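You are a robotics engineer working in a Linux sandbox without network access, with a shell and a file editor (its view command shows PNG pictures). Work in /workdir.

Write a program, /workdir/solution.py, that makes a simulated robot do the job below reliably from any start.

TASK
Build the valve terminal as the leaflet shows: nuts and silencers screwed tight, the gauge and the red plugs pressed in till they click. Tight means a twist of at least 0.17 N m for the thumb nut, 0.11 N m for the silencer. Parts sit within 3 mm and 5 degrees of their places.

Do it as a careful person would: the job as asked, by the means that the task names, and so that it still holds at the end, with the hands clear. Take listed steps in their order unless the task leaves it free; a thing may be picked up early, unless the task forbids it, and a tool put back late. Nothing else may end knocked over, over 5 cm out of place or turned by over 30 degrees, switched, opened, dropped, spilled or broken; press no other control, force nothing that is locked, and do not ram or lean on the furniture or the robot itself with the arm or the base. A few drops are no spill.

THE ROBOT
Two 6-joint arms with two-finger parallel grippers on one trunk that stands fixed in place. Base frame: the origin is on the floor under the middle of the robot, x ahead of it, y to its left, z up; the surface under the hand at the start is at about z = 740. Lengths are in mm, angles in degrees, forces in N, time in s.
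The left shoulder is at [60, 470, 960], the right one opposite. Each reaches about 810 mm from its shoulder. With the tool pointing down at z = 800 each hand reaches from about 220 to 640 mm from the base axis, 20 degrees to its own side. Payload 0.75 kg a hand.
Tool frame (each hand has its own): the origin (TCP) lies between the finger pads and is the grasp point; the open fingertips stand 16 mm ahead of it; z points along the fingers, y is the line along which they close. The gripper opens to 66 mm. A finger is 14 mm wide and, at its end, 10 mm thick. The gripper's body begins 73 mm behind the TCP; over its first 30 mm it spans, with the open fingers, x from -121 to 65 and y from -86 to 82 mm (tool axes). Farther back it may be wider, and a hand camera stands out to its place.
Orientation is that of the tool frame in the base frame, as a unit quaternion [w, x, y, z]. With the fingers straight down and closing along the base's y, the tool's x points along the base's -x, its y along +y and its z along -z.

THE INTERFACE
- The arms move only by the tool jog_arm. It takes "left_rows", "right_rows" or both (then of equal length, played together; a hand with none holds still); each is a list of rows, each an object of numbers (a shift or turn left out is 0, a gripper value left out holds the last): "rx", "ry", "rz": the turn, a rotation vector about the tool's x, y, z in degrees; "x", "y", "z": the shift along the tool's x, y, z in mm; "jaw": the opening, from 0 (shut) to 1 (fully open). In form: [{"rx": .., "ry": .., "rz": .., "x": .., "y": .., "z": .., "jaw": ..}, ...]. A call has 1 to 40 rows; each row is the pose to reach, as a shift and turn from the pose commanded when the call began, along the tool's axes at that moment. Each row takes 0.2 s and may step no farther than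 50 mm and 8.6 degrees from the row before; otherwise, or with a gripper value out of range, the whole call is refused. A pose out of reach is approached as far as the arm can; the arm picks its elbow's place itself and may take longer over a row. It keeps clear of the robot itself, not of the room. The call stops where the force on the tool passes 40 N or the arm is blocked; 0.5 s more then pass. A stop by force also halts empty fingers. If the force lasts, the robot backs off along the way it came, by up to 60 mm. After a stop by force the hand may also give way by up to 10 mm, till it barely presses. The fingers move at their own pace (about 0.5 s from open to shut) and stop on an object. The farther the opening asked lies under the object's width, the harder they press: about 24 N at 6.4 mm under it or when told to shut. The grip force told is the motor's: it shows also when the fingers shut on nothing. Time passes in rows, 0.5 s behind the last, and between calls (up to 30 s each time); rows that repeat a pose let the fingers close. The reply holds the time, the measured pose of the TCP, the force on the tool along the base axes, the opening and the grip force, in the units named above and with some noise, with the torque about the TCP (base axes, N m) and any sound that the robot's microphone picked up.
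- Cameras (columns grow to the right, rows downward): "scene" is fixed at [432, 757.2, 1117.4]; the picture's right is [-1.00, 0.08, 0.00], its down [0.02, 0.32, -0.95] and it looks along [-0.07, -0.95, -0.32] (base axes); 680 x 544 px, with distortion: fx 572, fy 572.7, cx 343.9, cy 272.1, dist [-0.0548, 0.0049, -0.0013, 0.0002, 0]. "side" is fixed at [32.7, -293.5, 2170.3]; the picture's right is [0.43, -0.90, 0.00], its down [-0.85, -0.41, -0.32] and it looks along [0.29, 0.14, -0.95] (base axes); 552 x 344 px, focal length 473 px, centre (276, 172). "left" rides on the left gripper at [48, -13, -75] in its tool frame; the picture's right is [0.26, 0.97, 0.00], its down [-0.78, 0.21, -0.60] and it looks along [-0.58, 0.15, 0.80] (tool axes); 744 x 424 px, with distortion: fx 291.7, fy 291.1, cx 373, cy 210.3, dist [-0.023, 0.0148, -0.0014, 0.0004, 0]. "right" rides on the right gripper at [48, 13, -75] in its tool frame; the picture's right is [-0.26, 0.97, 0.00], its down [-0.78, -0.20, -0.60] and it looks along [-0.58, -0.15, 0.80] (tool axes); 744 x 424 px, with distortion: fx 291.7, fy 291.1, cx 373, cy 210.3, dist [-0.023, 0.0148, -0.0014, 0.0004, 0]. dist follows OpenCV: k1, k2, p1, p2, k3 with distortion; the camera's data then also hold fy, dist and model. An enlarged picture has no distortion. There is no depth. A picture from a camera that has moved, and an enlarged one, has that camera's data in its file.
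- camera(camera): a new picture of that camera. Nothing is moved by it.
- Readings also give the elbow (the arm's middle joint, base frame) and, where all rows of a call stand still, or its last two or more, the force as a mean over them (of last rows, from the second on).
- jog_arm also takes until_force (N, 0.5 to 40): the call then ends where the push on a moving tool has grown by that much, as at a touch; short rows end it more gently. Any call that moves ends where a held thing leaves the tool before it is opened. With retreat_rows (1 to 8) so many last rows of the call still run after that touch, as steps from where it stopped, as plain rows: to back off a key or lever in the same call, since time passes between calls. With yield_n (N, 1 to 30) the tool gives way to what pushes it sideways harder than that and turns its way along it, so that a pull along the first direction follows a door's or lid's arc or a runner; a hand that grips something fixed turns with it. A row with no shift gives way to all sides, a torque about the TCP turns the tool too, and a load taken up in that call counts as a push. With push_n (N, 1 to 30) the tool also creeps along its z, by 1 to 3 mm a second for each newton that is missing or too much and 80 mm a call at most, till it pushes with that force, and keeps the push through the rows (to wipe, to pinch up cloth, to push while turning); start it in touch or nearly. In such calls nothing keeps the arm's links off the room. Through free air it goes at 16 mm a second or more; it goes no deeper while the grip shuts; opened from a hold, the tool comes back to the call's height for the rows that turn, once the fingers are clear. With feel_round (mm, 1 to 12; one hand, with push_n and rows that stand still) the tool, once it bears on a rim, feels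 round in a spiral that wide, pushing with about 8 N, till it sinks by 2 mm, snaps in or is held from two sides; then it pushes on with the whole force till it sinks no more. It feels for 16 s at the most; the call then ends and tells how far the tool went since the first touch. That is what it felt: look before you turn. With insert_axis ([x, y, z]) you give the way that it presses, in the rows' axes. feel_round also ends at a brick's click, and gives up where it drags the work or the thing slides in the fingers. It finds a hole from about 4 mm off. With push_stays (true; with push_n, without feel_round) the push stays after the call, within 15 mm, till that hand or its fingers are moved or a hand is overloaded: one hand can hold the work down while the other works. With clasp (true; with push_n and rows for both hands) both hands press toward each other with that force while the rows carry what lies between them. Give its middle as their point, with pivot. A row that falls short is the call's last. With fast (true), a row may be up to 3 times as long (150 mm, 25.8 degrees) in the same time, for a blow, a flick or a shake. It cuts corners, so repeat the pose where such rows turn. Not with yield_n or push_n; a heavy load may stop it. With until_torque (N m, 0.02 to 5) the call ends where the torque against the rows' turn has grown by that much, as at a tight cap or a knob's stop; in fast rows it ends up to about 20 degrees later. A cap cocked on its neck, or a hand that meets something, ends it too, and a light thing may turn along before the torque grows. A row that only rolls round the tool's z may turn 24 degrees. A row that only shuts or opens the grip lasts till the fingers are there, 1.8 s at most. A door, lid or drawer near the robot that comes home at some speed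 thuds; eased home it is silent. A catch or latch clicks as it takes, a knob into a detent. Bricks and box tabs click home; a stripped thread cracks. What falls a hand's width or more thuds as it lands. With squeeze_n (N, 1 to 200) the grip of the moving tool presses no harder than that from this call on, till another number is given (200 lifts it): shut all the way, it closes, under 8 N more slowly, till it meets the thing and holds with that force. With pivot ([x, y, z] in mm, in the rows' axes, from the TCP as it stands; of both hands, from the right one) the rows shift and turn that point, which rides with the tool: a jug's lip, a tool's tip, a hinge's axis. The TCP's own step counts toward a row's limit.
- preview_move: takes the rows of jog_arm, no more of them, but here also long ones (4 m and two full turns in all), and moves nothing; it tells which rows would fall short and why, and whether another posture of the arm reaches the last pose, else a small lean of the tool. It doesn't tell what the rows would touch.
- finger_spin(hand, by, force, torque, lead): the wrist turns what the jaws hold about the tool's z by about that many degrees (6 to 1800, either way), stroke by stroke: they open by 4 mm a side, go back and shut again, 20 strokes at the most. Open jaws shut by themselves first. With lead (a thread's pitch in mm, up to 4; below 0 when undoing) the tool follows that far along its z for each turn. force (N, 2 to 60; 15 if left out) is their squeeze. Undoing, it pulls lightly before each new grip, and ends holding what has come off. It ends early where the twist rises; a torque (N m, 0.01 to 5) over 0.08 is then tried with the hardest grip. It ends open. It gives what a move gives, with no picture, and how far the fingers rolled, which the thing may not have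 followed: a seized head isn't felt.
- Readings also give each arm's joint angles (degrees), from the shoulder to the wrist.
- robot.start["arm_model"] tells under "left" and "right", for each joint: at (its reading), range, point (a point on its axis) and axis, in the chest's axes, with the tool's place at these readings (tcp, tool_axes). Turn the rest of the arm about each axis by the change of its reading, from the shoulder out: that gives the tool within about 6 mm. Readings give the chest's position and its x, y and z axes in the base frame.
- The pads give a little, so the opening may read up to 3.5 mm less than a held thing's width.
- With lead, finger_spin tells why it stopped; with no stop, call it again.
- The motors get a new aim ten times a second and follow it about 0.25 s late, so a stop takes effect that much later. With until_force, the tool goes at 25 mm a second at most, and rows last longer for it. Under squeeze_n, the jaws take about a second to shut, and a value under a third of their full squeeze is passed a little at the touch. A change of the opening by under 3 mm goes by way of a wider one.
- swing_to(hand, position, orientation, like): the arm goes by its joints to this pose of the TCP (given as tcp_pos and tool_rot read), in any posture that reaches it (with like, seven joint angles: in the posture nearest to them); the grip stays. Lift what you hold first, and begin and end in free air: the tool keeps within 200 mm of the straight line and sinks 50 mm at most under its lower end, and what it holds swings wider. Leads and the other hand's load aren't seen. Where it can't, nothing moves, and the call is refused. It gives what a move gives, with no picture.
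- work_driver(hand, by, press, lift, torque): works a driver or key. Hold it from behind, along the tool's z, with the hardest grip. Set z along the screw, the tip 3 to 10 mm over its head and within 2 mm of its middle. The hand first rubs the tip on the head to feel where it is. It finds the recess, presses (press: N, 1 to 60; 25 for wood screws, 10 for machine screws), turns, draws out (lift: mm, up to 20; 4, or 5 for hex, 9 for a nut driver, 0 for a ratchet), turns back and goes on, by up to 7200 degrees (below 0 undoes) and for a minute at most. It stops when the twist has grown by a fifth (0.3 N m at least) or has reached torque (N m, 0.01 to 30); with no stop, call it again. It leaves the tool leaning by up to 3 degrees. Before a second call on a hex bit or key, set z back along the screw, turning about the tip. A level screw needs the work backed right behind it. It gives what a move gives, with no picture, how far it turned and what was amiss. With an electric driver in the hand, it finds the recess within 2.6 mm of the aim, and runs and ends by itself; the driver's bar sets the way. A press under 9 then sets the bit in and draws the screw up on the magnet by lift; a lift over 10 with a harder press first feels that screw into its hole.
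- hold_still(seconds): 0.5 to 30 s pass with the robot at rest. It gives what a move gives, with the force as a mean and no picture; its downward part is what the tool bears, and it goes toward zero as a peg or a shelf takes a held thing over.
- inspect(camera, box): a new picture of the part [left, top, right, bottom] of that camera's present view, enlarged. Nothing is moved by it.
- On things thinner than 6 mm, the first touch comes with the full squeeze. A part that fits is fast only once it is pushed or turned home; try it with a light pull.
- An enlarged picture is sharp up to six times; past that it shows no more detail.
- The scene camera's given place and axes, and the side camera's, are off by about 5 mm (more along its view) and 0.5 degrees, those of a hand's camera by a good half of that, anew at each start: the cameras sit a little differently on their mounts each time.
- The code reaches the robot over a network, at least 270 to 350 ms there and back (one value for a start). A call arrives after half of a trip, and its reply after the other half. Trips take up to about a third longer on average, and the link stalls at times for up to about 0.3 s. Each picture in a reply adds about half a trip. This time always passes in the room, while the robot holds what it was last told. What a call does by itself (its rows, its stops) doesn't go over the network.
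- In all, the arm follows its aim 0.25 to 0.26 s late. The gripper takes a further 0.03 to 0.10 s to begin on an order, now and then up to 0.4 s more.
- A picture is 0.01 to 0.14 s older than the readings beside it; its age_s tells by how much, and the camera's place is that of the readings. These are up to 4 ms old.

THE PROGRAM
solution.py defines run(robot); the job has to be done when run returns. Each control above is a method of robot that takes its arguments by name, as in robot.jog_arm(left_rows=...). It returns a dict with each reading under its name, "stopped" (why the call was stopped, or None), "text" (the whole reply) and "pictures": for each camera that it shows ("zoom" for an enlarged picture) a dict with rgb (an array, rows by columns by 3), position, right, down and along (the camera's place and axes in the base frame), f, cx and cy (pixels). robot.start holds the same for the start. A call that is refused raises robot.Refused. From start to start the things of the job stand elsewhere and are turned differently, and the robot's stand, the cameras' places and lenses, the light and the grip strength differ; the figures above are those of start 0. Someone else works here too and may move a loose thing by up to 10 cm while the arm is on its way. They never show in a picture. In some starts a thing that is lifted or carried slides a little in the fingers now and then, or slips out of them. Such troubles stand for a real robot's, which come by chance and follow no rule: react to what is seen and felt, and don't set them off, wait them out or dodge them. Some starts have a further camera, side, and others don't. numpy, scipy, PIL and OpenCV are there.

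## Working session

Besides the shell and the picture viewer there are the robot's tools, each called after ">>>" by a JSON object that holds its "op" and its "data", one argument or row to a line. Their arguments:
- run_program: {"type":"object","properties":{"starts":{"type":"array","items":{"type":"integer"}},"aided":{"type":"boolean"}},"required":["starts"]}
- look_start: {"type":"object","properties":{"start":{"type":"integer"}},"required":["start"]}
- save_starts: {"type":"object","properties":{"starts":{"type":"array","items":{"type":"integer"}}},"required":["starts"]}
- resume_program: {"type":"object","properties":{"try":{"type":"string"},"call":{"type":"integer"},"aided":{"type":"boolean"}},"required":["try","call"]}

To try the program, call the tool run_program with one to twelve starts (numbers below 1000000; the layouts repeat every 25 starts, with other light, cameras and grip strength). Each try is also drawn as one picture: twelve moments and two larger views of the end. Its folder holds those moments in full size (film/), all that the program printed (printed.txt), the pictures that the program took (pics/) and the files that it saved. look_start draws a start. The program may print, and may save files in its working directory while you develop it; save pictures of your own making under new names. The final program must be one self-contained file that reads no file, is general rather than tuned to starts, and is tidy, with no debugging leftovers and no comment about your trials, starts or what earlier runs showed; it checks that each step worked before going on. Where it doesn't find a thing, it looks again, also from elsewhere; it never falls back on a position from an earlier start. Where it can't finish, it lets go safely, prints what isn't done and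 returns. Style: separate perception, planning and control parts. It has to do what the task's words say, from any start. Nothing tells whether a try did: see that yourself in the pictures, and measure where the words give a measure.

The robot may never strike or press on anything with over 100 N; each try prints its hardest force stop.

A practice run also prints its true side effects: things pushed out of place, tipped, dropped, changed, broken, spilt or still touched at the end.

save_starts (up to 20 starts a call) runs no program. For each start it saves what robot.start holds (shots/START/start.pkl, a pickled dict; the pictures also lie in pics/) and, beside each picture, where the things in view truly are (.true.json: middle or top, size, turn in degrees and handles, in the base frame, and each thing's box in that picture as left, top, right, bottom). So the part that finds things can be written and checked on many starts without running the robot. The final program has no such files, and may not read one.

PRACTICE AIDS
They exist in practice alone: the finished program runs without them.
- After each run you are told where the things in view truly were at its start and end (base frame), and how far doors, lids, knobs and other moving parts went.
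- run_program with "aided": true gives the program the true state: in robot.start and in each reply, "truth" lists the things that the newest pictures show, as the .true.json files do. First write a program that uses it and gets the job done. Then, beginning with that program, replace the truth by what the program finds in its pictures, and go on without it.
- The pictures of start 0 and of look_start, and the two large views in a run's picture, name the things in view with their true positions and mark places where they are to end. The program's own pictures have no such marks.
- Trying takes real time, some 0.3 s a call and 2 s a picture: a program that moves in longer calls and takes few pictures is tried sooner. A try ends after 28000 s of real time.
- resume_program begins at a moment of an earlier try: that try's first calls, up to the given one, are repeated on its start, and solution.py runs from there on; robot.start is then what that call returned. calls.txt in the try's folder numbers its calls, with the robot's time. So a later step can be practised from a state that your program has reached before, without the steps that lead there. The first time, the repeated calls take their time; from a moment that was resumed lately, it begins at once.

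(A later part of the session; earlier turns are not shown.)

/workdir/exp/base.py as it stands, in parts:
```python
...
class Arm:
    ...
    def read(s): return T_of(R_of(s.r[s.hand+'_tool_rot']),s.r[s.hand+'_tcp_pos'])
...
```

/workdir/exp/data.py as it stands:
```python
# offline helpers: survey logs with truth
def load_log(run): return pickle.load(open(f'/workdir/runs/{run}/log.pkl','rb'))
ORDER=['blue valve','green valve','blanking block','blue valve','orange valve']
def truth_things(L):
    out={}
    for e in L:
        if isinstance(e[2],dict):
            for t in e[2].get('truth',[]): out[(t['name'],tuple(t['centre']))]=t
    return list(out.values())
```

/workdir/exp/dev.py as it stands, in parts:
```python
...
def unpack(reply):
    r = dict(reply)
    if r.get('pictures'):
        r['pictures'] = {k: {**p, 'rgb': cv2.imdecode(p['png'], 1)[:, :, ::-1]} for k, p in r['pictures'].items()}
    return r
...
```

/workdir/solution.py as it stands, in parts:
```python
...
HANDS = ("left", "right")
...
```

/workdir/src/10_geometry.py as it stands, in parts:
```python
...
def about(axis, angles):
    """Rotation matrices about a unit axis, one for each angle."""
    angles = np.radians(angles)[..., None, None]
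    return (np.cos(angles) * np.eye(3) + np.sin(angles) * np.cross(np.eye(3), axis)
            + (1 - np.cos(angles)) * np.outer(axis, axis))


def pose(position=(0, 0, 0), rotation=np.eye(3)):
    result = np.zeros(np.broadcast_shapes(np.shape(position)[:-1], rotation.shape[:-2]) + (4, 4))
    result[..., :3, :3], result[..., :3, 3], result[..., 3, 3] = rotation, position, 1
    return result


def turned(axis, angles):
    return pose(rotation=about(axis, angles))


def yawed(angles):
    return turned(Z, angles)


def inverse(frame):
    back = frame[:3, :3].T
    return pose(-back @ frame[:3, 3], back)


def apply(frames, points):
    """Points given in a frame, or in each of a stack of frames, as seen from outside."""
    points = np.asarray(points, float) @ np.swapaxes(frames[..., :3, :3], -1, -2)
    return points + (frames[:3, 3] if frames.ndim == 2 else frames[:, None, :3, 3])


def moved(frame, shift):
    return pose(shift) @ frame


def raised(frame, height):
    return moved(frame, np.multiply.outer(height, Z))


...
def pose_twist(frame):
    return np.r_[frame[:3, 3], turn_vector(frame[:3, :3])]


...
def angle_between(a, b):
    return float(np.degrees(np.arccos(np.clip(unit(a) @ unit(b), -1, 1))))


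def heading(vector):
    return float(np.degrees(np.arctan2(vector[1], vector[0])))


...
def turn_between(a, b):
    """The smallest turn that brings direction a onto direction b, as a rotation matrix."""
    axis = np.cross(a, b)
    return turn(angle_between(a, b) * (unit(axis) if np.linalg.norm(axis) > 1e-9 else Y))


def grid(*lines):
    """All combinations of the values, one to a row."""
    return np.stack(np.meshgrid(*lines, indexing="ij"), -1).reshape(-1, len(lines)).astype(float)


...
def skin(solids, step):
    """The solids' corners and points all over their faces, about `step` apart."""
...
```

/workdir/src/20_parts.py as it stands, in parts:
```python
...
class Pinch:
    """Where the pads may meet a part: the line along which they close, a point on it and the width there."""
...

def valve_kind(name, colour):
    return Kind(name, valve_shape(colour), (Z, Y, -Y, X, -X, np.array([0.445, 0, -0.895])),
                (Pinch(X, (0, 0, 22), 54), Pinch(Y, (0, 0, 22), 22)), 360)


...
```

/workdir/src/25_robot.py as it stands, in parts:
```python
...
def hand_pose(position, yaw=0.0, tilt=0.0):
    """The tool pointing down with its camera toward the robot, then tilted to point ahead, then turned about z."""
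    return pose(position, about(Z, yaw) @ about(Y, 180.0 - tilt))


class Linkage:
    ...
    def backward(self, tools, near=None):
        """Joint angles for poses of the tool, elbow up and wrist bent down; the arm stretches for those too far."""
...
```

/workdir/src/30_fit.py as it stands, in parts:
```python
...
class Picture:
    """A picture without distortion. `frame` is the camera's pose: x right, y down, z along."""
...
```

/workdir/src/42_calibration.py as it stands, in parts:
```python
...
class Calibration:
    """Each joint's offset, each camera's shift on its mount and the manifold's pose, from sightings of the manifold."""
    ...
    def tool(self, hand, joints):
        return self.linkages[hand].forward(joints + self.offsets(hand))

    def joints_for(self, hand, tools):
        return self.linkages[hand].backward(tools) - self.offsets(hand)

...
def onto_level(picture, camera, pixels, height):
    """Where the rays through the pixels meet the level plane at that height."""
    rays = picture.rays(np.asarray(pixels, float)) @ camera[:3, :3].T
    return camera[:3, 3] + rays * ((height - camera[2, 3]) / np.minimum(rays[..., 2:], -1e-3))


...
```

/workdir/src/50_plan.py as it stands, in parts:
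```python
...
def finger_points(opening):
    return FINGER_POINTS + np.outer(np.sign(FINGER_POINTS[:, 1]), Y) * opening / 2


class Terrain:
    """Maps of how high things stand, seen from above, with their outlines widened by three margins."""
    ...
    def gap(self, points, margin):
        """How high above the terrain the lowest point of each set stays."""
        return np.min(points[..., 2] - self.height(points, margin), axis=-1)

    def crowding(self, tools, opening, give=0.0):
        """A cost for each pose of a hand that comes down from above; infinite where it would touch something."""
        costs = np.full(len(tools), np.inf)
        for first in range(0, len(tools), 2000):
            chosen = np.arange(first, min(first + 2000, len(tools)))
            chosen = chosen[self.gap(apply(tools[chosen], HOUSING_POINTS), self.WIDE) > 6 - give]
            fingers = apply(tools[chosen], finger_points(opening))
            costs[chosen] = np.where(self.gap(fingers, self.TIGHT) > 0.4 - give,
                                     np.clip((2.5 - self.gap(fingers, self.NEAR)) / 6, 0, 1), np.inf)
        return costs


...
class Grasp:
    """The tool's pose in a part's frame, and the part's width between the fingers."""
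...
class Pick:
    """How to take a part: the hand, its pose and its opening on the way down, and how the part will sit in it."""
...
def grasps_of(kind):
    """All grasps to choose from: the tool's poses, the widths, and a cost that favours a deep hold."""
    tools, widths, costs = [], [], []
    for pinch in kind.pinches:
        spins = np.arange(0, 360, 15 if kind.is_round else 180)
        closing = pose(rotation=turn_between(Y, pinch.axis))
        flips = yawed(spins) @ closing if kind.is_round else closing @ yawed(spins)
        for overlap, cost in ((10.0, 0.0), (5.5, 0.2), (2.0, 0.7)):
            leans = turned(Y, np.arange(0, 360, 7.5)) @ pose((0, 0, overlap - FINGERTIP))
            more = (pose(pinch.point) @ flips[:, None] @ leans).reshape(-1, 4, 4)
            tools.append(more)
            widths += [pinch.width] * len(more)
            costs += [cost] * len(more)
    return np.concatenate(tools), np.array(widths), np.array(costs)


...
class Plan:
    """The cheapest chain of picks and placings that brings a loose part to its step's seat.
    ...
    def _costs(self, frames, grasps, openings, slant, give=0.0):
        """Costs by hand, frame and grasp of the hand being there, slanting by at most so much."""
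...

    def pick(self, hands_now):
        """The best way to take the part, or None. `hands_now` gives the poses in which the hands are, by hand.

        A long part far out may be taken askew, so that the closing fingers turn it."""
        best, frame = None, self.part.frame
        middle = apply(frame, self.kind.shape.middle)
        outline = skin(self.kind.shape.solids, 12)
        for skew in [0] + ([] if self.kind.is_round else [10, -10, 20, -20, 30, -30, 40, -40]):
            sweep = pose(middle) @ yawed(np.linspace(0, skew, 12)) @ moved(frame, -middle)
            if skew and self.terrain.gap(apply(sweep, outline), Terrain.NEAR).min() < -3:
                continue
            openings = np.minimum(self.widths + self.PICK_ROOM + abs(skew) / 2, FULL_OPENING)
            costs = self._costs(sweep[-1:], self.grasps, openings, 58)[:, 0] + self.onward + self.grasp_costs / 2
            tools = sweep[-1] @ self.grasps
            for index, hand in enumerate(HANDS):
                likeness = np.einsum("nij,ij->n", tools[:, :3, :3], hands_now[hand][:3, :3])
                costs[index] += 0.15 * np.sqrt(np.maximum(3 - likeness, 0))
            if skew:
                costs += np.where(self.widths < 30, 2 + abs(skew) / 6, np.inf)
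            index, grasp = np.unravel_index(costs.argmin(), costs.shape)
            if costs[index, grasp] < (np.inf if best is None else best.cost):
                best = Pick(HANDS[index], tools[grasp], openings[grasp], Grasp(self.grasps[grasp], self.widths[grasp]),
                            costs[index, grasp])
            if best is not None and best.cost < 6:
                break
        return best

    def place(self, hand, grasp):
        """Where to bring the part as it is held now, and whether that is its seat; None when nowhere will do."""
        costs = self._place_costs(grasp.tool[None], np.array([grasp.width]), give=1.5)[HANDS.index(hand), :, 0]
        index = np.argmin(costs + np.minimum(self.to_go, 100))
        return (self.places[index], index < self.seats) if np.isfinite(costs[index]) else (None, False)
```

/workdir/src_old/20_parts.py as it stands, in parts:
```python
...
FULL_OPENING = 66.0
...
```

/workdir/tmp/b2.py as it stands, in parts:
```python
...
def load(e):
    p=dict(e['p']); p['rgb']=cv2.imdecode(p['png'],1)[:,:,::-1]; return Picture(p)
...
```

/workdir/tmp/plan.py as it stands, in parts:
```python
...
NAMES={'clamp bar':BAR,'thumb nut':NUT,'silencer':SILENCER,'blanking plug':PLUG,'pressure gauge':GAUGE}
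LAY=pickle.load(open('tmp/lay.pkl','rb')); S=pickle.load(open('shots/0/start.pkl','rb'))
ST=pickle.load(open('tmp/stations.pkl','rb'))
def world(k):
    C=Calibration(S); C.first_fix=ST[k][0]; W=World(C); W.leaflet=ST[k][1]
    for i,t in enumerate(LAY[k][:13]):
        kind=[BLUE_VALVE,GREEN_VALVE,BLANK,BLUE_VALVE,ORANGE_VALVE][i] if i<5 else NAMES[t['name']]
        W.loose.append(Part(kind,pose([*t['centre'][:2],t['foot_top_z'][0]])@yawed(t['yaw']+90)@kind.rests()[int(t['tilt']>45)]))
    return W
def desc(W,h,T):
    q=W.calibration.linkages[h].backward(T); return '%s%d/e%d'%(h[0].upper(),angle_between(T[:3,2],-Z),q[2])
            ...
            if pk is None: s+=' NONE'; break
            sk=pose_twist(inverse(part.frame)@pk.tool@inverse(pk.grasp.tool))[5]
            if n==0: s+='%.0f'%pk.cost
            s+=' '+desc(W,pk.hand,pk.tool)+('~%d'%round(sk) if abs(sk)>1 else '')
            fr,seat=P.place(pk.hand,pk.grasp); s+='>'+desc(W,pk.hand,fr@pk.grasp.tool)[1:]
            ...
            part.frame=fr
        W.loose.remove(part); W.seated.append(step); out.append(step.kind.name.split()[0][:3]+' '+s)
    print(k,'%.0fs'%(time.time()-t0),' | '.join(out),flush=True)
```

View /workdir/tmp/a.png

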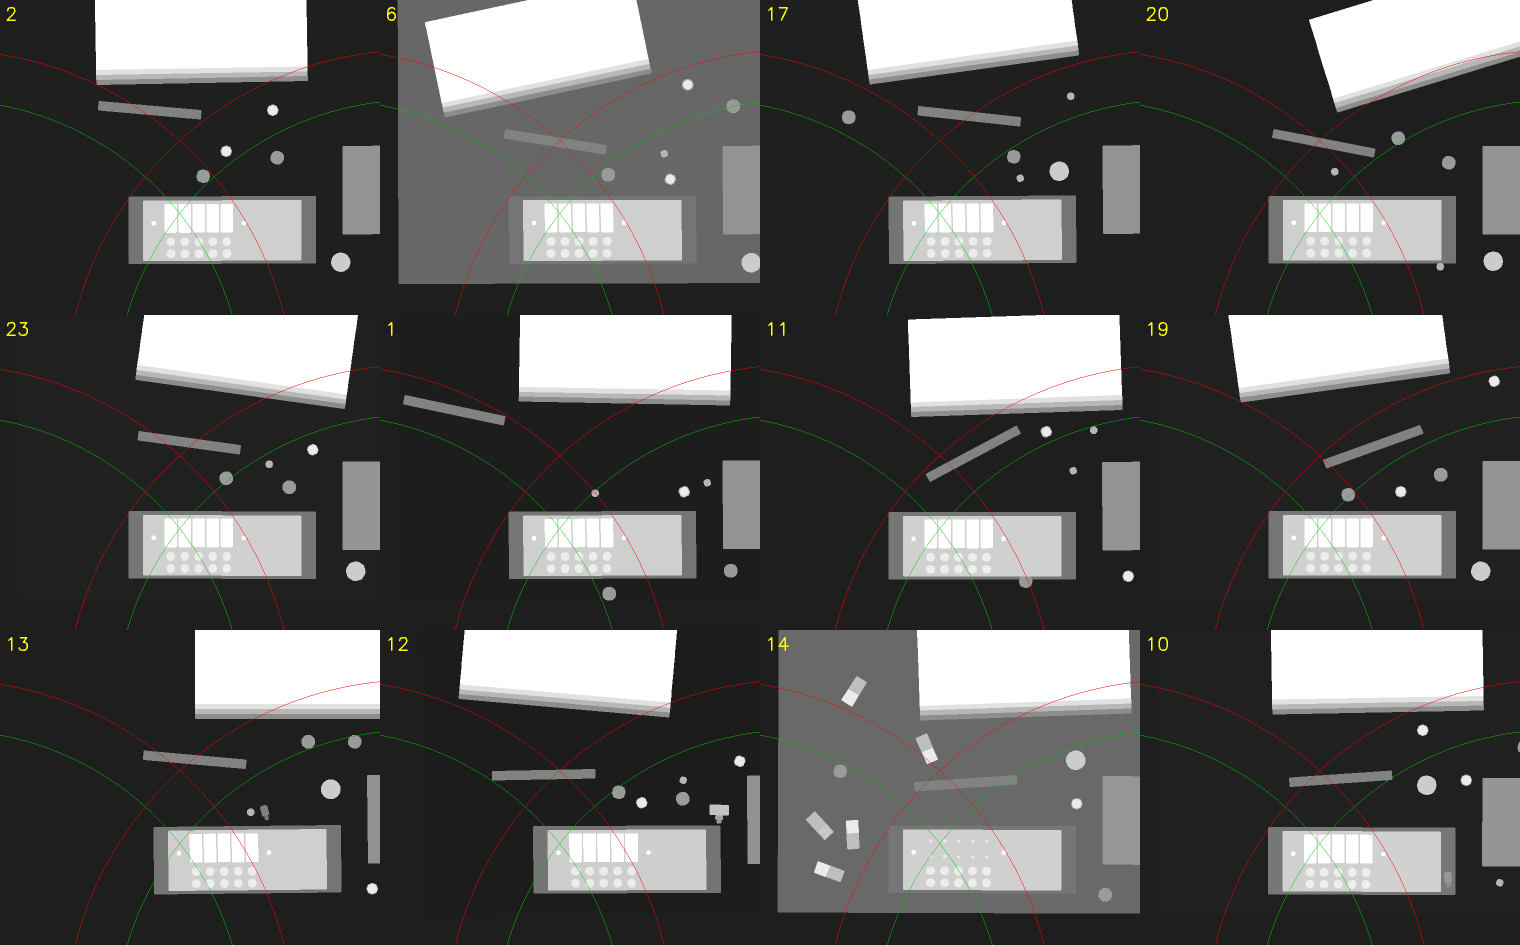

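```bash
cd /workdir && cat > tmp/plan3.py <<'E'
import sys; argv=sys.argv; __name__='x'
exec(open('tmp/plan.py').read())
C=Calibration(S)
def best(F,s,c,d,z=6,ov=2):
    out=[]
    for ss,cc,dd in grid([s,-s],[c,-c],[d,-d]):
        T=F@pose((0,ss,z))@yawed(dd)@turned(Y,cc)@pose(rotation=turn_between(Y,X))@turned(Y,180+np.arange(-52.5,53,7.5))@pose((0,0,ov-16.6))
        T=T[-T[:,2,2]>np.cos(np.radians(53))]
        for h in HANDS:
            q=C.linkages[h].backward(T); out.append(np.where(q[:,2]>24,q[:,1],99).min())
    return min(out)
opts=[(0,0,0),(0,10,0),(0,15,0),(0,0,15),(0,10,10),(0,15,15),(0,10,20),(20,10,10),(40,10,0),(85,0,0),(85,10,0),(85,15,0),(85,10,10)]
print('   ',' '.join('%9s'%('%d,%d,%d'%o) for o in opts))
for k in range(25):
    t=LAY[k][5]; F=pose([*t['centre'][:2],740])@yawed(t['yaw']+90)
    r=[best(F,*o) for o in opts]
    if r[0]>60: print('%3d'%k,' '.join('%9.0f'%v for v in r))
E
./py tmp/plan3.py; grep -h "cal " runs/017_*/notes.txt -A3 | grep -o "^\[[0-9]* [0-9]*\] cal \[\[.*" | head -12
```

```text
        0,0,0    0,10,0    0,15,0    0,0,15   0,10,10   0,15,15   0,10,20  20,10,10   40,10,0    85,0,0   85,10,0   85,15,0  85,10,10
  1        99        99        73        99        74        65        67        74        99        99        99        69        99
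  2        99        99        99        99        99        70        70        75        99        99        77        69        68
  4        63        63        62        61        62        63        63        58        55        50        49        49        49
  5        66        57        53        61        55        51        53        55        56        52        51        51        52
  6        72        68        66        65        64        62        62        61        61        59        55        54        53
  8        61        53        50        55        51        48        49        50        51        57        50        47        49
  9        61        56        54        55        53        51        52        52        52        53        48        47        46
 10        70        63        60        61        59        56        57        57        59        61        55        53        52
 11        75        77        72        72        74        65        67        69        64        57        55        55        55
 12        70        64        61        62        60        58        58        58        59        60        55        52        52
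 13        77        69        67        66        65        62        62        62        63        63        58        56        55
 14        66        60        58        59        57        54        54        55        56        58        53        50        50
 15        99        99        70        73        69        63        63        67        72        73        68        63        63
 17        99        72        69        68        67        63        63        64        66        66        60        58        57
 19        99        72        65        73        66        60        61        65        69        67        65        61        63
 20        68        64        62        62        61        59        59        58        58        56        52        51        50
 23        78        71        68        67        66        63        64        63        64        63        58        56        55
[24 68] cal [[ 3.04  0.07  0.29 -6.17 -4.14 -0.97]
[24 66] cal [[-0.03  0.3   0.06 -0.45  1.18 -2.04]
[24 65] cal [[-0.06  0.52 -0.59  0.64  0.18  1.06]
[24 67] cal [[ -1.54   0.21  -0.17   2.68   1.19  -3.31]
[24 67] cal [[ 0.04  0.01 -0.11 -0.27  0.15  2.61]
[24 67] cal [[ 0.49  0.   -0.76 -1.27  1.41  0.19]
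[24 66] cal [[-0.6   0.05 -0.07  0.81  2.83  0.23]
[24 66] cal [[ -0.12   0.52  -0.59   2.34   0.88  -0.44]
[24 66] cal [[-0.09 -0.03 -0.55  2.07 -0.42 -0.63]
[24 68] cal [[ 1.35  0.32 -0.2  -3.21 -0.54  0.62]
[24 65] cal [[ 2.5   1.77 -2.15 -9.09 -1.37  0.77]
[24 65] cal [[ 1.81  0.38 -0.3  -3.21 -0.73  5.77]
```

```bash
cd /workdir && ./py - <<'E'
s=open('src/50_plan.py').read()
a=s.index("    def pick(self"); b=s.index("    def place(self")
s=s[:a]+'''    def _poses_when_held(self):
        """Where the part may be once the fingers have shut, each with the least opening and a cost.

        A long part that is out of reach as it lies is taken askew: the closing fingers turn it and rake it in."""
        frame, shape = self.part.frame, self.kind.shape
        yield frame, 0.0, 0.0
        if self.kind.is_round or frame[2, 2] < 0.9:
            return
        middle, outline = apply(frame, shape.middle), skin(shape.solids, 12)
        narrow = min(self.kind.pinches, key=lambda pinch: pinch.width)
        for size, side, rake in itertools.product((0, 10, 20, 30, 40), (1, -1), (0, 1, -1)):
            sine, cosine = np.sin(np.radians(size)), np.cos(np.radians(size))
            spare = FULL_OPENING / 2 - (narrow.width / 2 + 18 * sine) / cosine - 5
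            shift = rake * spare * about(Z, side * size) @ frame[:3, :3] @ narrow.axis
            sweep = pose(middle + np.linspace(0 * Z, shift, 12)) @ yawed(np.linspace(0, side * size, 12)) @ moved(frame, -middle)
            if spare > 0 and self.terrain.gap(apply(sweep[3:], outline), Terrain.NEAR).min() > -3:
                yield sweep[-1], FULL_OPENING, 1.5 + size / 10 + abs(rake) / 2

    def pick(self, hands_now):
        """The best way to take the part, or None. `hands_now` gives the pose in which each hand is."""
        best = None
        for frame, opening, cost in self._poses_when_held():
            if best is not None and best.cost < cost + 3:
                continue
            openings = np.clip(self.widths + self.PICK_ROOM, opening, FULL_OPENING)
            costs = cost + self._costs(frame[None], self.grasps, openings, 58)[:, 0] + self.onward + self.grasp_costs / 2
            if opening:
                costs[:, self.widths > self.widths.min()] = np.inf
            tools = frame @ self.grasps
            for index, hand in enumerate(HANDS):
                likeness = np.einsum("nij,ij->n", tools[:, :3, :3], hands_now[hand][:3, :3])
                costs[index] += 0.15 * np.sqrt(np.maximum(3 - likeness, 0))
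            index, grasp = np.unravel_index(costs.argmin(), costs.shape)
            if costs[index, grasp] < (np.inf if best is None else best.cost):
                best = Pick(HANDS[index], tools[grasp], openings[grasp], Grasp(self.grasps[grasp], self.widths[grasp]),
                            costs[index, grasp])
        return best

'''+s[b:]
s=s.replace("self.gap(fingers, self.TIGHT) > 0.4 - give","self.gap(fingers, self.TIGHT) > -give")
s=s.replace("            costs += [cost] * len(more)","            costs += [cost + np.hypot(*pinch.point[:2]) / 10] * len(more)")
open('src/50_plan.py','w').write(s)
s=open('src/20_parts.py').read()
s=s.replace("(Pinch(X, (0, 0, 22), 54), Pinch(Y, (0, 0, 22), 22))","BLOCK_PINCHES")
s=s.replace("def valve_kind(","BLOCK_PINCHES = (Pinch(X, (0, 0, 22), 54), *(Pinch(Y, (x, 0, 22), 22) for x in (0, -15, 15)))\n\n\ndef valve_kind(")
open('src/20_parts.py','w').write(s)
s=open('tmp/plan.py').read()
s=s.replace("C.first_fix=ST[k][0]","C.first_fix=raised(ST[k][0],776-ST[k][0][2,3])")
s=s.replace("sk=pose_twist(inverse(part.frame)@pk.tool@inverse(pk.grasp.tool))[5]","sk=pose_twist(inverse(part.frame)@pk.tool@inverse(pk.grasp.tool)); rk=np.linalg.norm(sk[:2]); sk=sk[5]").replace("if abs(sk)>1 else '')","if abs(sk)>1 else '')+('r' if rk>3 else '')")
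s=s.replace("W.loose.remove(part); W.seated.append(step); out.append(step.kind.name.split()[0][:3]+' '+s)","W.loose.remove(part); W.seated.append(step)\n        if not s.split(' ')[0].isdigit() or int(s.split(' ')[0])>7: out.append(step.kind.name.split()[0][:3]+' '+s)")
open('tmp/plan.py','w').write(s)
import pickle
ST=pickle.load(open('tmp/stations.pkl','rb'))
for k in (15,18,21,22,24): ST[k]=(ST[1][0],ST[17][1]+0); ST[k][1][0,3]+=60
pickle.dump(ST,open('tmp/stations.pkl','wb'))
E
cat > tmp/planall.sh <<'E'
cd /workdir; export OMP_NUM_THREADS=1 OPENBLAS_NUM_THREADS=1
./py tmp/plan.py 0 1 2 3 4 5 6 7 8 9 10 11 > tmp/d1.txt 2>&1 & ./py tmp/plan.py 12 13 14 15 16 17 18 19 20 21 22 23 24 > tmp/d2.txt 2>&1; wait; cat tmp/d1.txt tmp/d2.txt | sed 's/\/e/\//g'
E
bash tmp/planall.sh
```

```text
377 175
0 25s 
1 30s gre 10 R22/38~-10>22/93 R15/115>15/62 | bla 12 R52/48~-20r>52/82 R7/108>7/62 | cla  NONE
2 35s cla  NONE | thu 8 R29/55>29/45 L0/101>0/59 | red 11 R0/109>0/98 R37/69>52/82 R0/99>0/66
3 34s 
4 26s cla 10 L37/42>37/74 L15/109>14/61
5 27s cla  NONE
6 31s ora 10 R15/36~30>15/115 R0/102>0/71 | cla  NONE
7 23s 
8 23s sil 10 R0/101>0/99 R45/84>44/55 R0/99>0/121
9 18s 
10 26s cla  NONE | red  NONE
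11 24s ora 10 L45/51>45/85 R29/39>30/94 | cla  NONE
377 175
12 36s cla  NONE | gau 8 R0/91>0/101 R45/80>44/68 R0/102>0/109
13 38s cla  NONE | thu 8 R0/38>0/34 | red 10 R7/56>7/96 R37/70>52/82 R0/102>0/85
14 23s gre 10 L45/44>45/84 L22/83>22/64 | ora 13 R52/47~30>52/76 R0/98>0/70 | cla  NONE
15 32s cla  NONE | thu 8 L45/46>45/75 L0/101>0/59
16 36s ora 13 L45/43>45/82 R37/52>37/75 R0/100>0/71 | sil 9 R7/66>7/98 R45/75>44/69 R0/100>0/103
17 34s cla  NONE
18 23s cla  NONE | thu  NONE | gau  NONE
19 28s blu 8 L22/53>22/95 L29/73>30/53 | cla  NONE
20 23s cla  NONE
21 22s ora 8 L22/63>22/96 R29/41>30/94
22 22s thu  NONE | thu  NONE | sil  NONE
23 19s ora 8 L15/42>15/117 R29/40>29/94 | cla  NONE
24 22s ora 8 L30/59>30/74 R29/41>30/94 | cla  NONE
```

```bash
cd /workdir && ./py - <<'E'
s=open('src/50_plan.py').read()
s=s.replace('''        narrow = min(self.kind.pinches, key=lambda pinch: pinch.width)
''','''        narrow = self.kind.pinches[0]
''').replace("self.widths > self.widths.min()","self.widths != self.widths[0]")
open('src/50_plan.py','w').write(s)
s=open('src/20_parts.py').read()
s=s.replace("(Pinch(X, (0, 0, 22), 54), *(Pinch(Y, (x, 0, 22), 22) for x in (0, -15, 15)))","(*(Pinch(Y, (x, 0, 22), 22) for x in (0, -15, 15)), Pinch(X, (0, 0, 22), 54))")
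open('src/20_parts.py','w').write(s)
import pickle,numpy as np
ST=pickle.load(open('tmp/stations.pkl','rb')); LAY=pickle.load(open('tmp/lay.pkl','rb'))
for k in (15,18,21,22,24):
    P=np.array([t['centre'][:2] for t in LAY[k][:13]])
    for x in (424,374):
        for y in (-38,-88):
            d=P-[x,y]; bad=((d[:,0]>-95)&(d[:,0]<50)&(d[:,1]>-240)&(d[:,1]<145))|((d[:,0]>-40)&(d[:,0]<150)&(d[:,1]>-415)&(d[:,1]<-280))|(d[:,0]<-130)
            if not bad.any(): print(k,x,y); F=np.eye(4); F[:3,3]=x,y,776; ST[k]=(F,ST[k][1])
pickle.dump(ST,open('tmp/stations.pkl','wb'))
E
bash tmp/planall.sh
```

```text
15 424 -38
15 374 -38
18 374 -88
21 424 -38
21 424 -88
21 374 -38
21 374 -88
22 374 -38
22 374 -88
24 424 -38
24 424 -88
24 374 -38
24 374 -88
377 175
0 23s 
1 24s gre 10 R22/38~-10>22/93 R15/115>15/62 | bla 12 R52/48~-20r>52/82 R7/108>7/62 | cla 13 L30/42~40>29/66
2 34s cla  NONE | thu 8 R29/55>29/45 L0/101>0/59 | red 11 R0/109>0/98 R37/69>52/82 R0/99>0/66
3 31s 
4 25s cla 10 L37/42>37/74 L15/109>14/61
5 25s 
6 34s ora 10 R15/36~30>15/115 R0/102>0/71 | cla  NONE
7 27s 
8 30s sil 10 R0/101>0/99 R45/84>44/55 R0/99>0/121
9 23s 
10 33s cla 10 R29/41r>29/86 | red  NONE
11 25s ora 10 L45/51>45/85 R29/39>30/94 | cla 12 R29/43~-40>30/86
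377 175
12 31s cla 12 L29/44~10r>29/48 | gau 8 R0/91>0/101 R45/80>44/68 R0/102>0/109
13 31s cla 12 R37/42~-20>37/71 R0/101>0/71 | thu 8 R0/38>0/34 | red 10 R7/56>7/96 R37/70>52/82 R0/102>0/85
14 21s gre 10 L45/44>45/84 L22/83>22/64 | ora 13 R52/47~30>52/76 R0/98>0/70 | cla 8 R22/41r>22/79
15 28s cla 13 L29/40~30r>29/78
16 33s ora 13 L45/43>45/82 R37/52>37/75 R0/100>0/71 | sil 9 R7/66>7/98 R45/75>44/69 R0/100>0/103
17 38s cla 15 R37/43~-30r>37/81 R7/114>7/65
18 23s 
19 33s blu 8 L22/53>22/95 L29/73>30/53 | cla 11 R22/39~-30r>22/79
20 33s cla 12 R29/40~-30r>29/85
21 33s 
22 27s 
23 21s ora 8 L15/42>15/117 R29/40>29/94 | cla  NONE
24 23s 
```

```bash
cd /workdir && cat > tmp/plan4.py <<'E'
import sys; argv=sys.argv; __name__='x'
exec(open('tmp/plan.py').read())
now={h:hand_pose((0,0,0)) for h in HANDS}
for k in (2,6,23):
    W=world(k); W.loose=W.loose[5:6]; W.seated=list(STEPS[:5]); part=W.loose[0]
    P=Plan(W,part,STEPS[5]); pk=P.pick(now)
    print(k,pk and (desc(W,pk.hand,pk.tool),pose_twist(inverse(part.frame)@pk.tool@inverse(pk.grasp.tool)),pk.cost))
    print([(round(pose_twist(inverse(part.frame)@f)[5]),round(pose_twist(inverse(part.frame)@f)[0])) for f,_,_ in P._poses_when_held()])
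W=world(10); W.seated=list(STEPS[:11]); W.loose=[p for p in W.loose if p.kind is PLUG]
for p in W.loose: print(pose_twist(inverse(W.station)@p.frame),(inverse(W.station)@p.frame)[:3,2])
print([t for t in LAY[10][:13] if 'plug' in t['name']])
E
./py tmp/plan4.py
```

```text
2 None
[(0, 0), (0, 0), (0, 20), (0, -20), (0, 0), (0, 20), (0, -20), (10, 0), (10, 16), (10, -16), (-10, 0), (-10, -16), (20, 0), (20, 12), (20, -12), (-20, -12), (30, -7)]
6 None
[(0, 0), (0, 0), (0, 20), (0, -20), (0, 0), (0, 20), (0, -20), (10, 0), (10, 16), (10, -16), (-10, 0), (-10, 16), (-10, -16), (20, 0), (20, 12), (20, -12), (-20, 0), (-20, 12), (-20, -12), (30, 0), (30, 7), (30, -7), (-30, 0), (-30, -7), (40, 0), (40, 2), (40, -2)]
23 ('R37/e42', array([-12.16,   4.42,   0.  ,  -0.  ,  -0.  , -20.  ]), np.float64(13.592395228326417))
[(0, 0), (0, 0), (0, 20), (0, -20), (0, 0), (0, 20), (0, -20), (10, 0), (10, 16), (10, -16), (-10, 0), (-10, 16), (-10, -16), (20, 0), (20, 12), (20, -12), (-20, 0), (-20, 12), (-20, -12), (30, 0), (30, 7), (30, -7), (-30, 0), (-30, 7), (-30, -7), (40, 0), (40, 2), (40, -2), (-40, 0), (-40, 2), (-40, -2)]
[ -74.11 -221.54  -25.09 -124.55   -5.72 -124.57] [1.   0.09 0.  ]
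[ -66.16 -323.32  -36.16    0.03   -0.    -11.72] [-0. -0.  1.]
[{'name': 'blanking plug', 'centre': [360.0, -257.0, 754.0], 'size': [12.0, 12.0, 27.0], 'yaw': 95.0, 'tilt': 90, 'foot_top_z': [745.0, 763.0], 'box': [50, 0, 70, 33]}, {'name': 'blanking plug', 'centre': [354.0, -360.0, 754.0], 'size': [12.0, 12.0, 27.0], 'yaw': -102.0, 'tilt': 0, 'foot_top_z': [740.0, 767.0]}]
```

```bash
cd /workdir && cat > tmp/plan4.py <<'E'
import sys; argv=sys.argv; __name__='x'
exec(open('tmp/plan.py').read())
now={h:hand_pose((0,0,0)) for h in HANDS}
for k in (2,6):
    W=world(k); W.loose=W.loose[5:6]; W.seated=list(STEPS[:5]); part=W.loose[0]
    P=Plan(W,part,STEPS[5]); T=P.terrain
    for f,_,_ in P._poses_when_held():
        tw=pose_twist(inverse(part.frame)@f)
        if abs(tw[5])<19: continue
        tools=f@P.grasps; ok=(-tools[:,2,2]>.52)&(P.widths==16)
        for i,h in enumerate(HANDS):
            q=W.calibration.joints_for(h,tools); sel=np.nonzero(ok&(q[:,1]<71)&(q[:,2]>24)&(abs(q[:,5])<160))[0]
            if len(sel): print(k,round(tw[5]),round(tw[0]),h,[(round(angle_between(tools[g,:3,2],-Z)),round(q[g,1]),round(q[g,3]),round(T.gap(apply(tools[g],HOUSING_POINTS),T.WIDE)),round(T.gap(apply(tools[g],finger_points(66)),T.TIGHT),1),np.isfinite(P.onward[i,g])*1) for g in sel if P.grasp_costs[g]>.5].__repr__().replace('np.float64','').replace('np.int64',''))
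E
./py tmp/plan4.py | cut -c1-250
```

```text
2 30 -7 left [(52, 67, 64, 6, (-0.1), (0)), (45, 69, 44, 20, (0.1), (1)), (45, 69, 44, -1, (0.1), (0)), (52, 67, 64, -23, (-0.1), (0))]
6 20 0 left [(52, 68, 64, 6, (-0.8), (0)), (45, 69, 48, 20, (-0.5), (0)), (45, 69, 48, -2, (-0.5), (0)), (52, 68, 64, -24, (-0.8), (0))]
6 20 12 left [(52, 71, 61, 4, (-0.8), (0)), (52, 71, 61, -24, (-0.8), (0))]
6 20 -12 left [(52, 66, 67, -5, (-0.8), (0)), (45, 66, 50, 7, (-0.5), (0)), (38, 69, 35, 18, (-0.2), (1)), (38, 69, 35, 18, (-0.2), (1)), (45, 66, 50, -2, (-0.5), (0)), (52, 66, 67, -24, (-0.8), (0))]
6 -20 0 right [(38, 68, 23, 10, (-0.2), (0)), (45, 64, 40, -23, (-0.5), (0)), (52, 63, 71, -36, (-0.8), (0)), (52, 63, 71, -35, (-0.8), (0)), (45, 64, 40, -23, (-0.5), (0)), (38, 68, 23, 10, (-0.2), (0))]
6 -20 12 right [(38, 69, 23, 19, (-0.2), (0)), (45, 66, 39, -3, (-0.5), (0)), (52, 64, 68, -30, (-0.8), (0)), (52, 64, 68, -30, (-0.8), (0)), (45, 66, 39, 20, (-0.5), (0)), (38, 69, 23, 34, (-0.2), (0))]
6 -20 -12 right [(38, 66, 23, -27, (-0.2), (0)), (45, 63, 41, -38, (-0.5), (0)), (52, 62, 74, -58, (-0.8), (0)), (52, 62, 74, -50, (-0.8), (0)), (45, 63, 41, -38, (-0.5), (0)), (38, 66, 23, -27, (-0.2), (0))]
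6 30 0 left [(52, 64, 71, -5, (-0.8), (0)), (45, 64, 48, 7, (-0.5), (0)), (38, 67, 31, 34, (-0.2), (1)), (38, 67, 31, 19, (-0.2), (1)), (45, 64, 48, -2, (-0.5), (0)), (52, 64, 71, -24, (-0.8), (0))]
6 30 7 left [(52, 65, 69, 6, (-0.8), (0)), (45, 65, 47, 20, (-0.5), (0)), (38, 68, 30, 34, (-0.2), (1)), (38, 68, 30, 19, (-0.2), (1)), (45, 65, 47, -2, (-0.5), (0)), (52, 65, 69, -24, (-0.8), (0))]
6 30 -7 left [(52, 63, 73, -5, (-0.8), (0)), (45, 63, 50, 7, (-0.5), (0)), (38, 65, 31, 18, (-0.2), (1)), (30, 71, 19, 28, (0.2), (1)), (30, 71, 19, 28, (0.2), (1)), (38, 65, 31, 18, (-0.2), (1)), (45, 63, 50, -2, (-0.5), (0)), (52, 63, 73, -24, (-0.
6 -30 0 right [(45, 63, 25, -82, (-0.5), (0)), (52, 62, 74, -103, (-0.8), (0)), (52, 62, 74, -50, (-0.8), (0)), (45, 63, 25, -38, (-0.5), (0)), (38, 66, 12, -27, (-0.2), (0))]
6 -30 -7 right [(45, 62, 24, -82, (-0.5), (0)), (52, 61, 75, -103, (-0.8), (0)), (52, 61, 75, -50, (-0.8), (0)), (45, 62, 24, -38, (-0.5), (0)), (38, 65, 11, -27, (-0.2), (0))]
6 40 0 left [(52, 61, 80, -5, (-0.8), (0)), (45, 61, 44, 7, (-0.5), (0)), (38, 64, 24, 18, (-0.2), (1)), (30, 69, 14, 28, (0.2), (1)), (30, 69, 14, 28, (0.2), (1)), (38, 64, 24, 18, (-0.2), (1)), (45, 61, 44, -2, (-0.5), (0)), (52, 61, 80, -24, (-0.8
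6 40 2 left [(52, 61, 79, -5, (-0.8), (0)), (45, 62, 44, 7, (-0.5), (0)), (38, 64, 24, 18, (-0.2), (1)), (30, 69, 14, 28, (0.2), (1)), (30, 69, 14, 28, (0.2), (1)), (38, 64, 24, 18, (-0.2), (1)), (45, 62, 44, -2, (-0.5), (0)), (52, 61, 79, -24, (-0.8
6 40 -2 left [(52, 61, 81, -5, (-0.8), (0)), (45, 61, 45, 7, (-0.5), (0)), (38, 63, 24, 18, (-0.2), (1)), (30, 69, 14, 28, (0.2), (1)), (30, 69, 14, 28, (0.2), (1)), (38, 63, 24, 18, (-0.2), (1)), (45, 61, 45, -2, (-0.5), (0)), (52, 61, 81, -24, (-0.
```

```bash
cd /workdir && ls runs | head -30 | tr '\n' ' '; ls runs/010_start0 runs/010_start0/pics | head -70 | tr '\n' ' '; grep -n "gauge" runs/010_start0/notes.txt | cut -c1-160
```

```text
002_start1 004_start0 005_start0 006_start0 007_start0 007_start3 007_start7 008_start0 008_start3 009_start0 010_start0 011_start0 012_start0 013_start0 014_start0 015_start0 016_start0 017_start25 017_start26 017_start27 017_start28 017_start29 017_start30 017_start31 017_start32 017_start33 017_start34 017_start35 017_start36 018_start0 runs/010_start0: calls.txt film film.png log.pkl notes.txt pics printed.txt solution.py v028_part.png v036_held.png v041_held.png v045_held.png v049_held.png v056_part.png v063_held.png v068_held.png v073_held.png v075_held.png v082_part.png v089_held.png v094_held.png v098_held.png v102_held.png v109_part.png v117_held.png v122_held.png v129_held.png v131_held.png  runs/010_start0/pics: 000_left.json 000_left.png 000_right.json 000_right.png 000_scene.json 000_scene.png 000_side.json 000_side.png 005_right.json 005_right.png 007_right.json 007_right.png 010_right.json 010_right.png 013_right.json 013_right.png 015_right.json 015_right.png 021_left.json 021_left.png 023_left.json 023_left.png 026_left.json 026_left.png 029_left.json 029_left.png 031_left.json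 031_left.png 038_right.json 038_right.png 039_zoom.json 039_zoom.png 048_right.json 048_right.png 049_zoom.json 049_zoom.png 054_right.json 054_right.png 056_zoom.json 42:[56 216] part gauge 0.89 580 [ 0.73  1.94  1.53  0.03 -0.13 -0.2 ]
47:[63 229] held gauge 0.86 653 [-1.26 -0.16 -1.47 -0.12  0.07  0.14] in tool [-0.54 -0.34 31.92] [ 0.  0. -1.] sd [0.24 0.17 0.16 0.31 0.3  1.2 ]
49:[68 238] held gauge 0.85 652 [ 0.27  0.1  -0.33  0.07 -0.26 -0.05] in tool [-0.83 -0.28 32.25] [ 0.01  0.   -1.  ] sd [0.22 0.17 0.16 0.32 0.29 1.19]
56:[73 247] held gauge 0.89 652 [-0.16 -0.    0.39 -0.1   0.06 -0.08] in tool [-0.67 -0.26 31.86] [ 0.01  0.   -1.  ] sd [0.25 0.18 0.16 0.32 0.32 1.19]
59:[75 247] held gauge 0.89 651 [-0.06 -0.01  0.18 -0.02  0.03 -0.01] in tool [-0.61 -0.25 31.68] [ 0.  0. -1.] sd [0.26 0.18 0.16 0.32 0.33 1.19]
```

```bash
cd /workdir && ls runs/017_start27/pics | grep zoom; ./mont 2 700 runs/010_start0/v056_part.png runs/010_start0/v068_held.png runs/017_start27/pics/*zoom.png runs/010_start0/v094_held.png
```

```text
050_zoom.json
050_zoom.png
```

View /workdir/tmp/a.png

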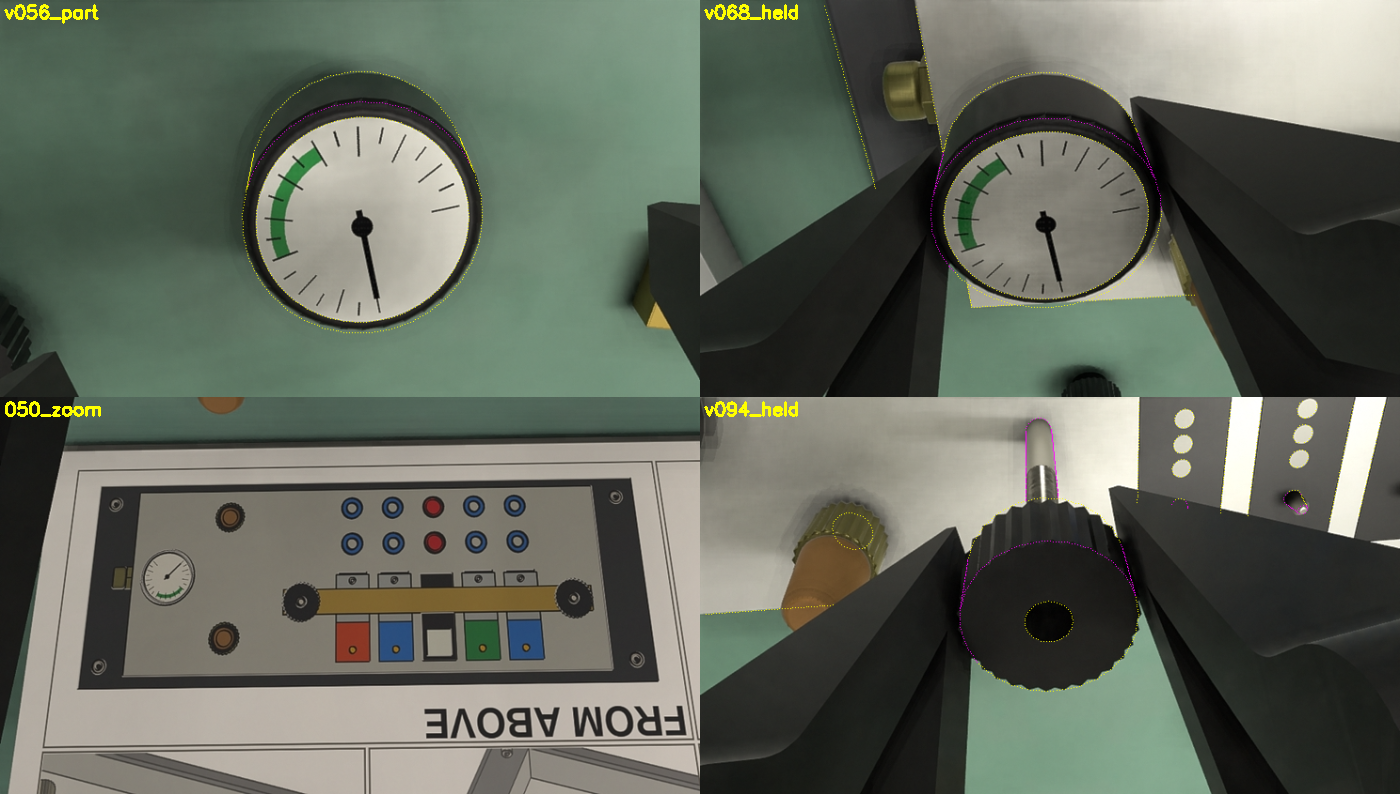

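```bash
cd /workdir && cat > tmp/dial.py <<'E'
import glob,sys
exec(''.join(open(f).read() for f in sorted(glob.glob('src/[1-5]*.py')))+open('exp/dev.py').read()+open('exp/data.py').read())
L=load_log('010_start0')
P=Picture(unpack(L[56][2])['pictures']['zoom']); r,g,b=np.moveaxis(P.rgb.astype(float),2,0)
white=np.argwhere((r>150)&(abs(r-g)<20))[:,::-1]; white=white[np.linalg.norm(white-[385,235],axis=1)<130]
green=np.argwhere((g>1.7*r)&(g>80))[:,::-1]; green=green[np.linalg.norm(green-[385,235],axis=1)<120]
c=onto_level(P,P.frame,white,775); c=(c.min(0)+c.max(0))/2; d=onto_level(P,P.frame,green,775)-c
a=np.degrees(np.arctan2(d[:,1],d[:,0])); print(heading(d.mean(0)),np.percentile(a,[1,99]),np.percentile(np.linalg.norm(d,axis=1),[2,98]))
print([n for n in open('runs/010_start0/notes.txt') if 'cal' in n][0]); print(open('runs/010_start0/notes.txt').read().split(' cal ')[1][:700])
im=cv2.imread('runs/017_start27/pics/050_zoom.png'); s=744/700
src=np.float32([[140,494],[592,487],[612,669],[124,676]])-[0,397]; src=(src*s).astype(np.float32)
H=cv2.getPerspectiveTransform(src,np.float32([[0,0],[314,0],[314,118],[0,118]])*12+100)
w=cv2.warpPerspective(im,H,(900,1400),flags=cv2.INTER_CUBIC); cv2.imwrite('tmp/a.png',w[450:1150,0:800])
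E
./py tmp/dial.py
```

```text
-117.14889957042634 [-154.27  -76.93] [11.98 13.85]
[24 69] cal [[ 3.17  0.59 -0.23 -6.17 -3.62 -0.97]

[[ 3.17  0.59 -0.23 -6.17 -3.62 -0.97]
 [-1.79  0.27  3.27 -0.08  0.02  0.05]
 [ 0.52  0.17 -0.28 -0.92  0.29 -0.05]
 [-3.45 -0.39  1.41  0.1   0.    0.06]
 [ 2.34 -4.76  0.22 -0.02  0.02  0.63]] [[0.14 0.23 0.25 0.12 0.18 0.51]
 [0.6  0.67 1.07 0.14 0.21 0.25]
 [0.15 0.31 0.33 0.09 0.19 0.45]
 [0.62 0.66 0.99 0.14 0.21 0.25]
 [1.27 0.92 0.86 0.09 0.08 0.34]] [372.98 -87.75 776.22  -0.02   0.02  -0.63]
[28 74] part silencer 0.75 714 [ 0.81  1.06  0.33  0.02  0.   -0.07]
[30 80] arrive [-3.   -1.19 -2.09] [-0.02 -0.1   0.72  0.03 -0.4   0.08]
[31 82] arrive [ 0.3  -0.59 -0.99] [-0.11  0.29 -0.3   0.06  0.33 -0.14]
[32 84] at grasp [-0.48  0.88  0.53]
[33 86] gripped 18.4 23.5 [ 0.07 -1.51 23.
```

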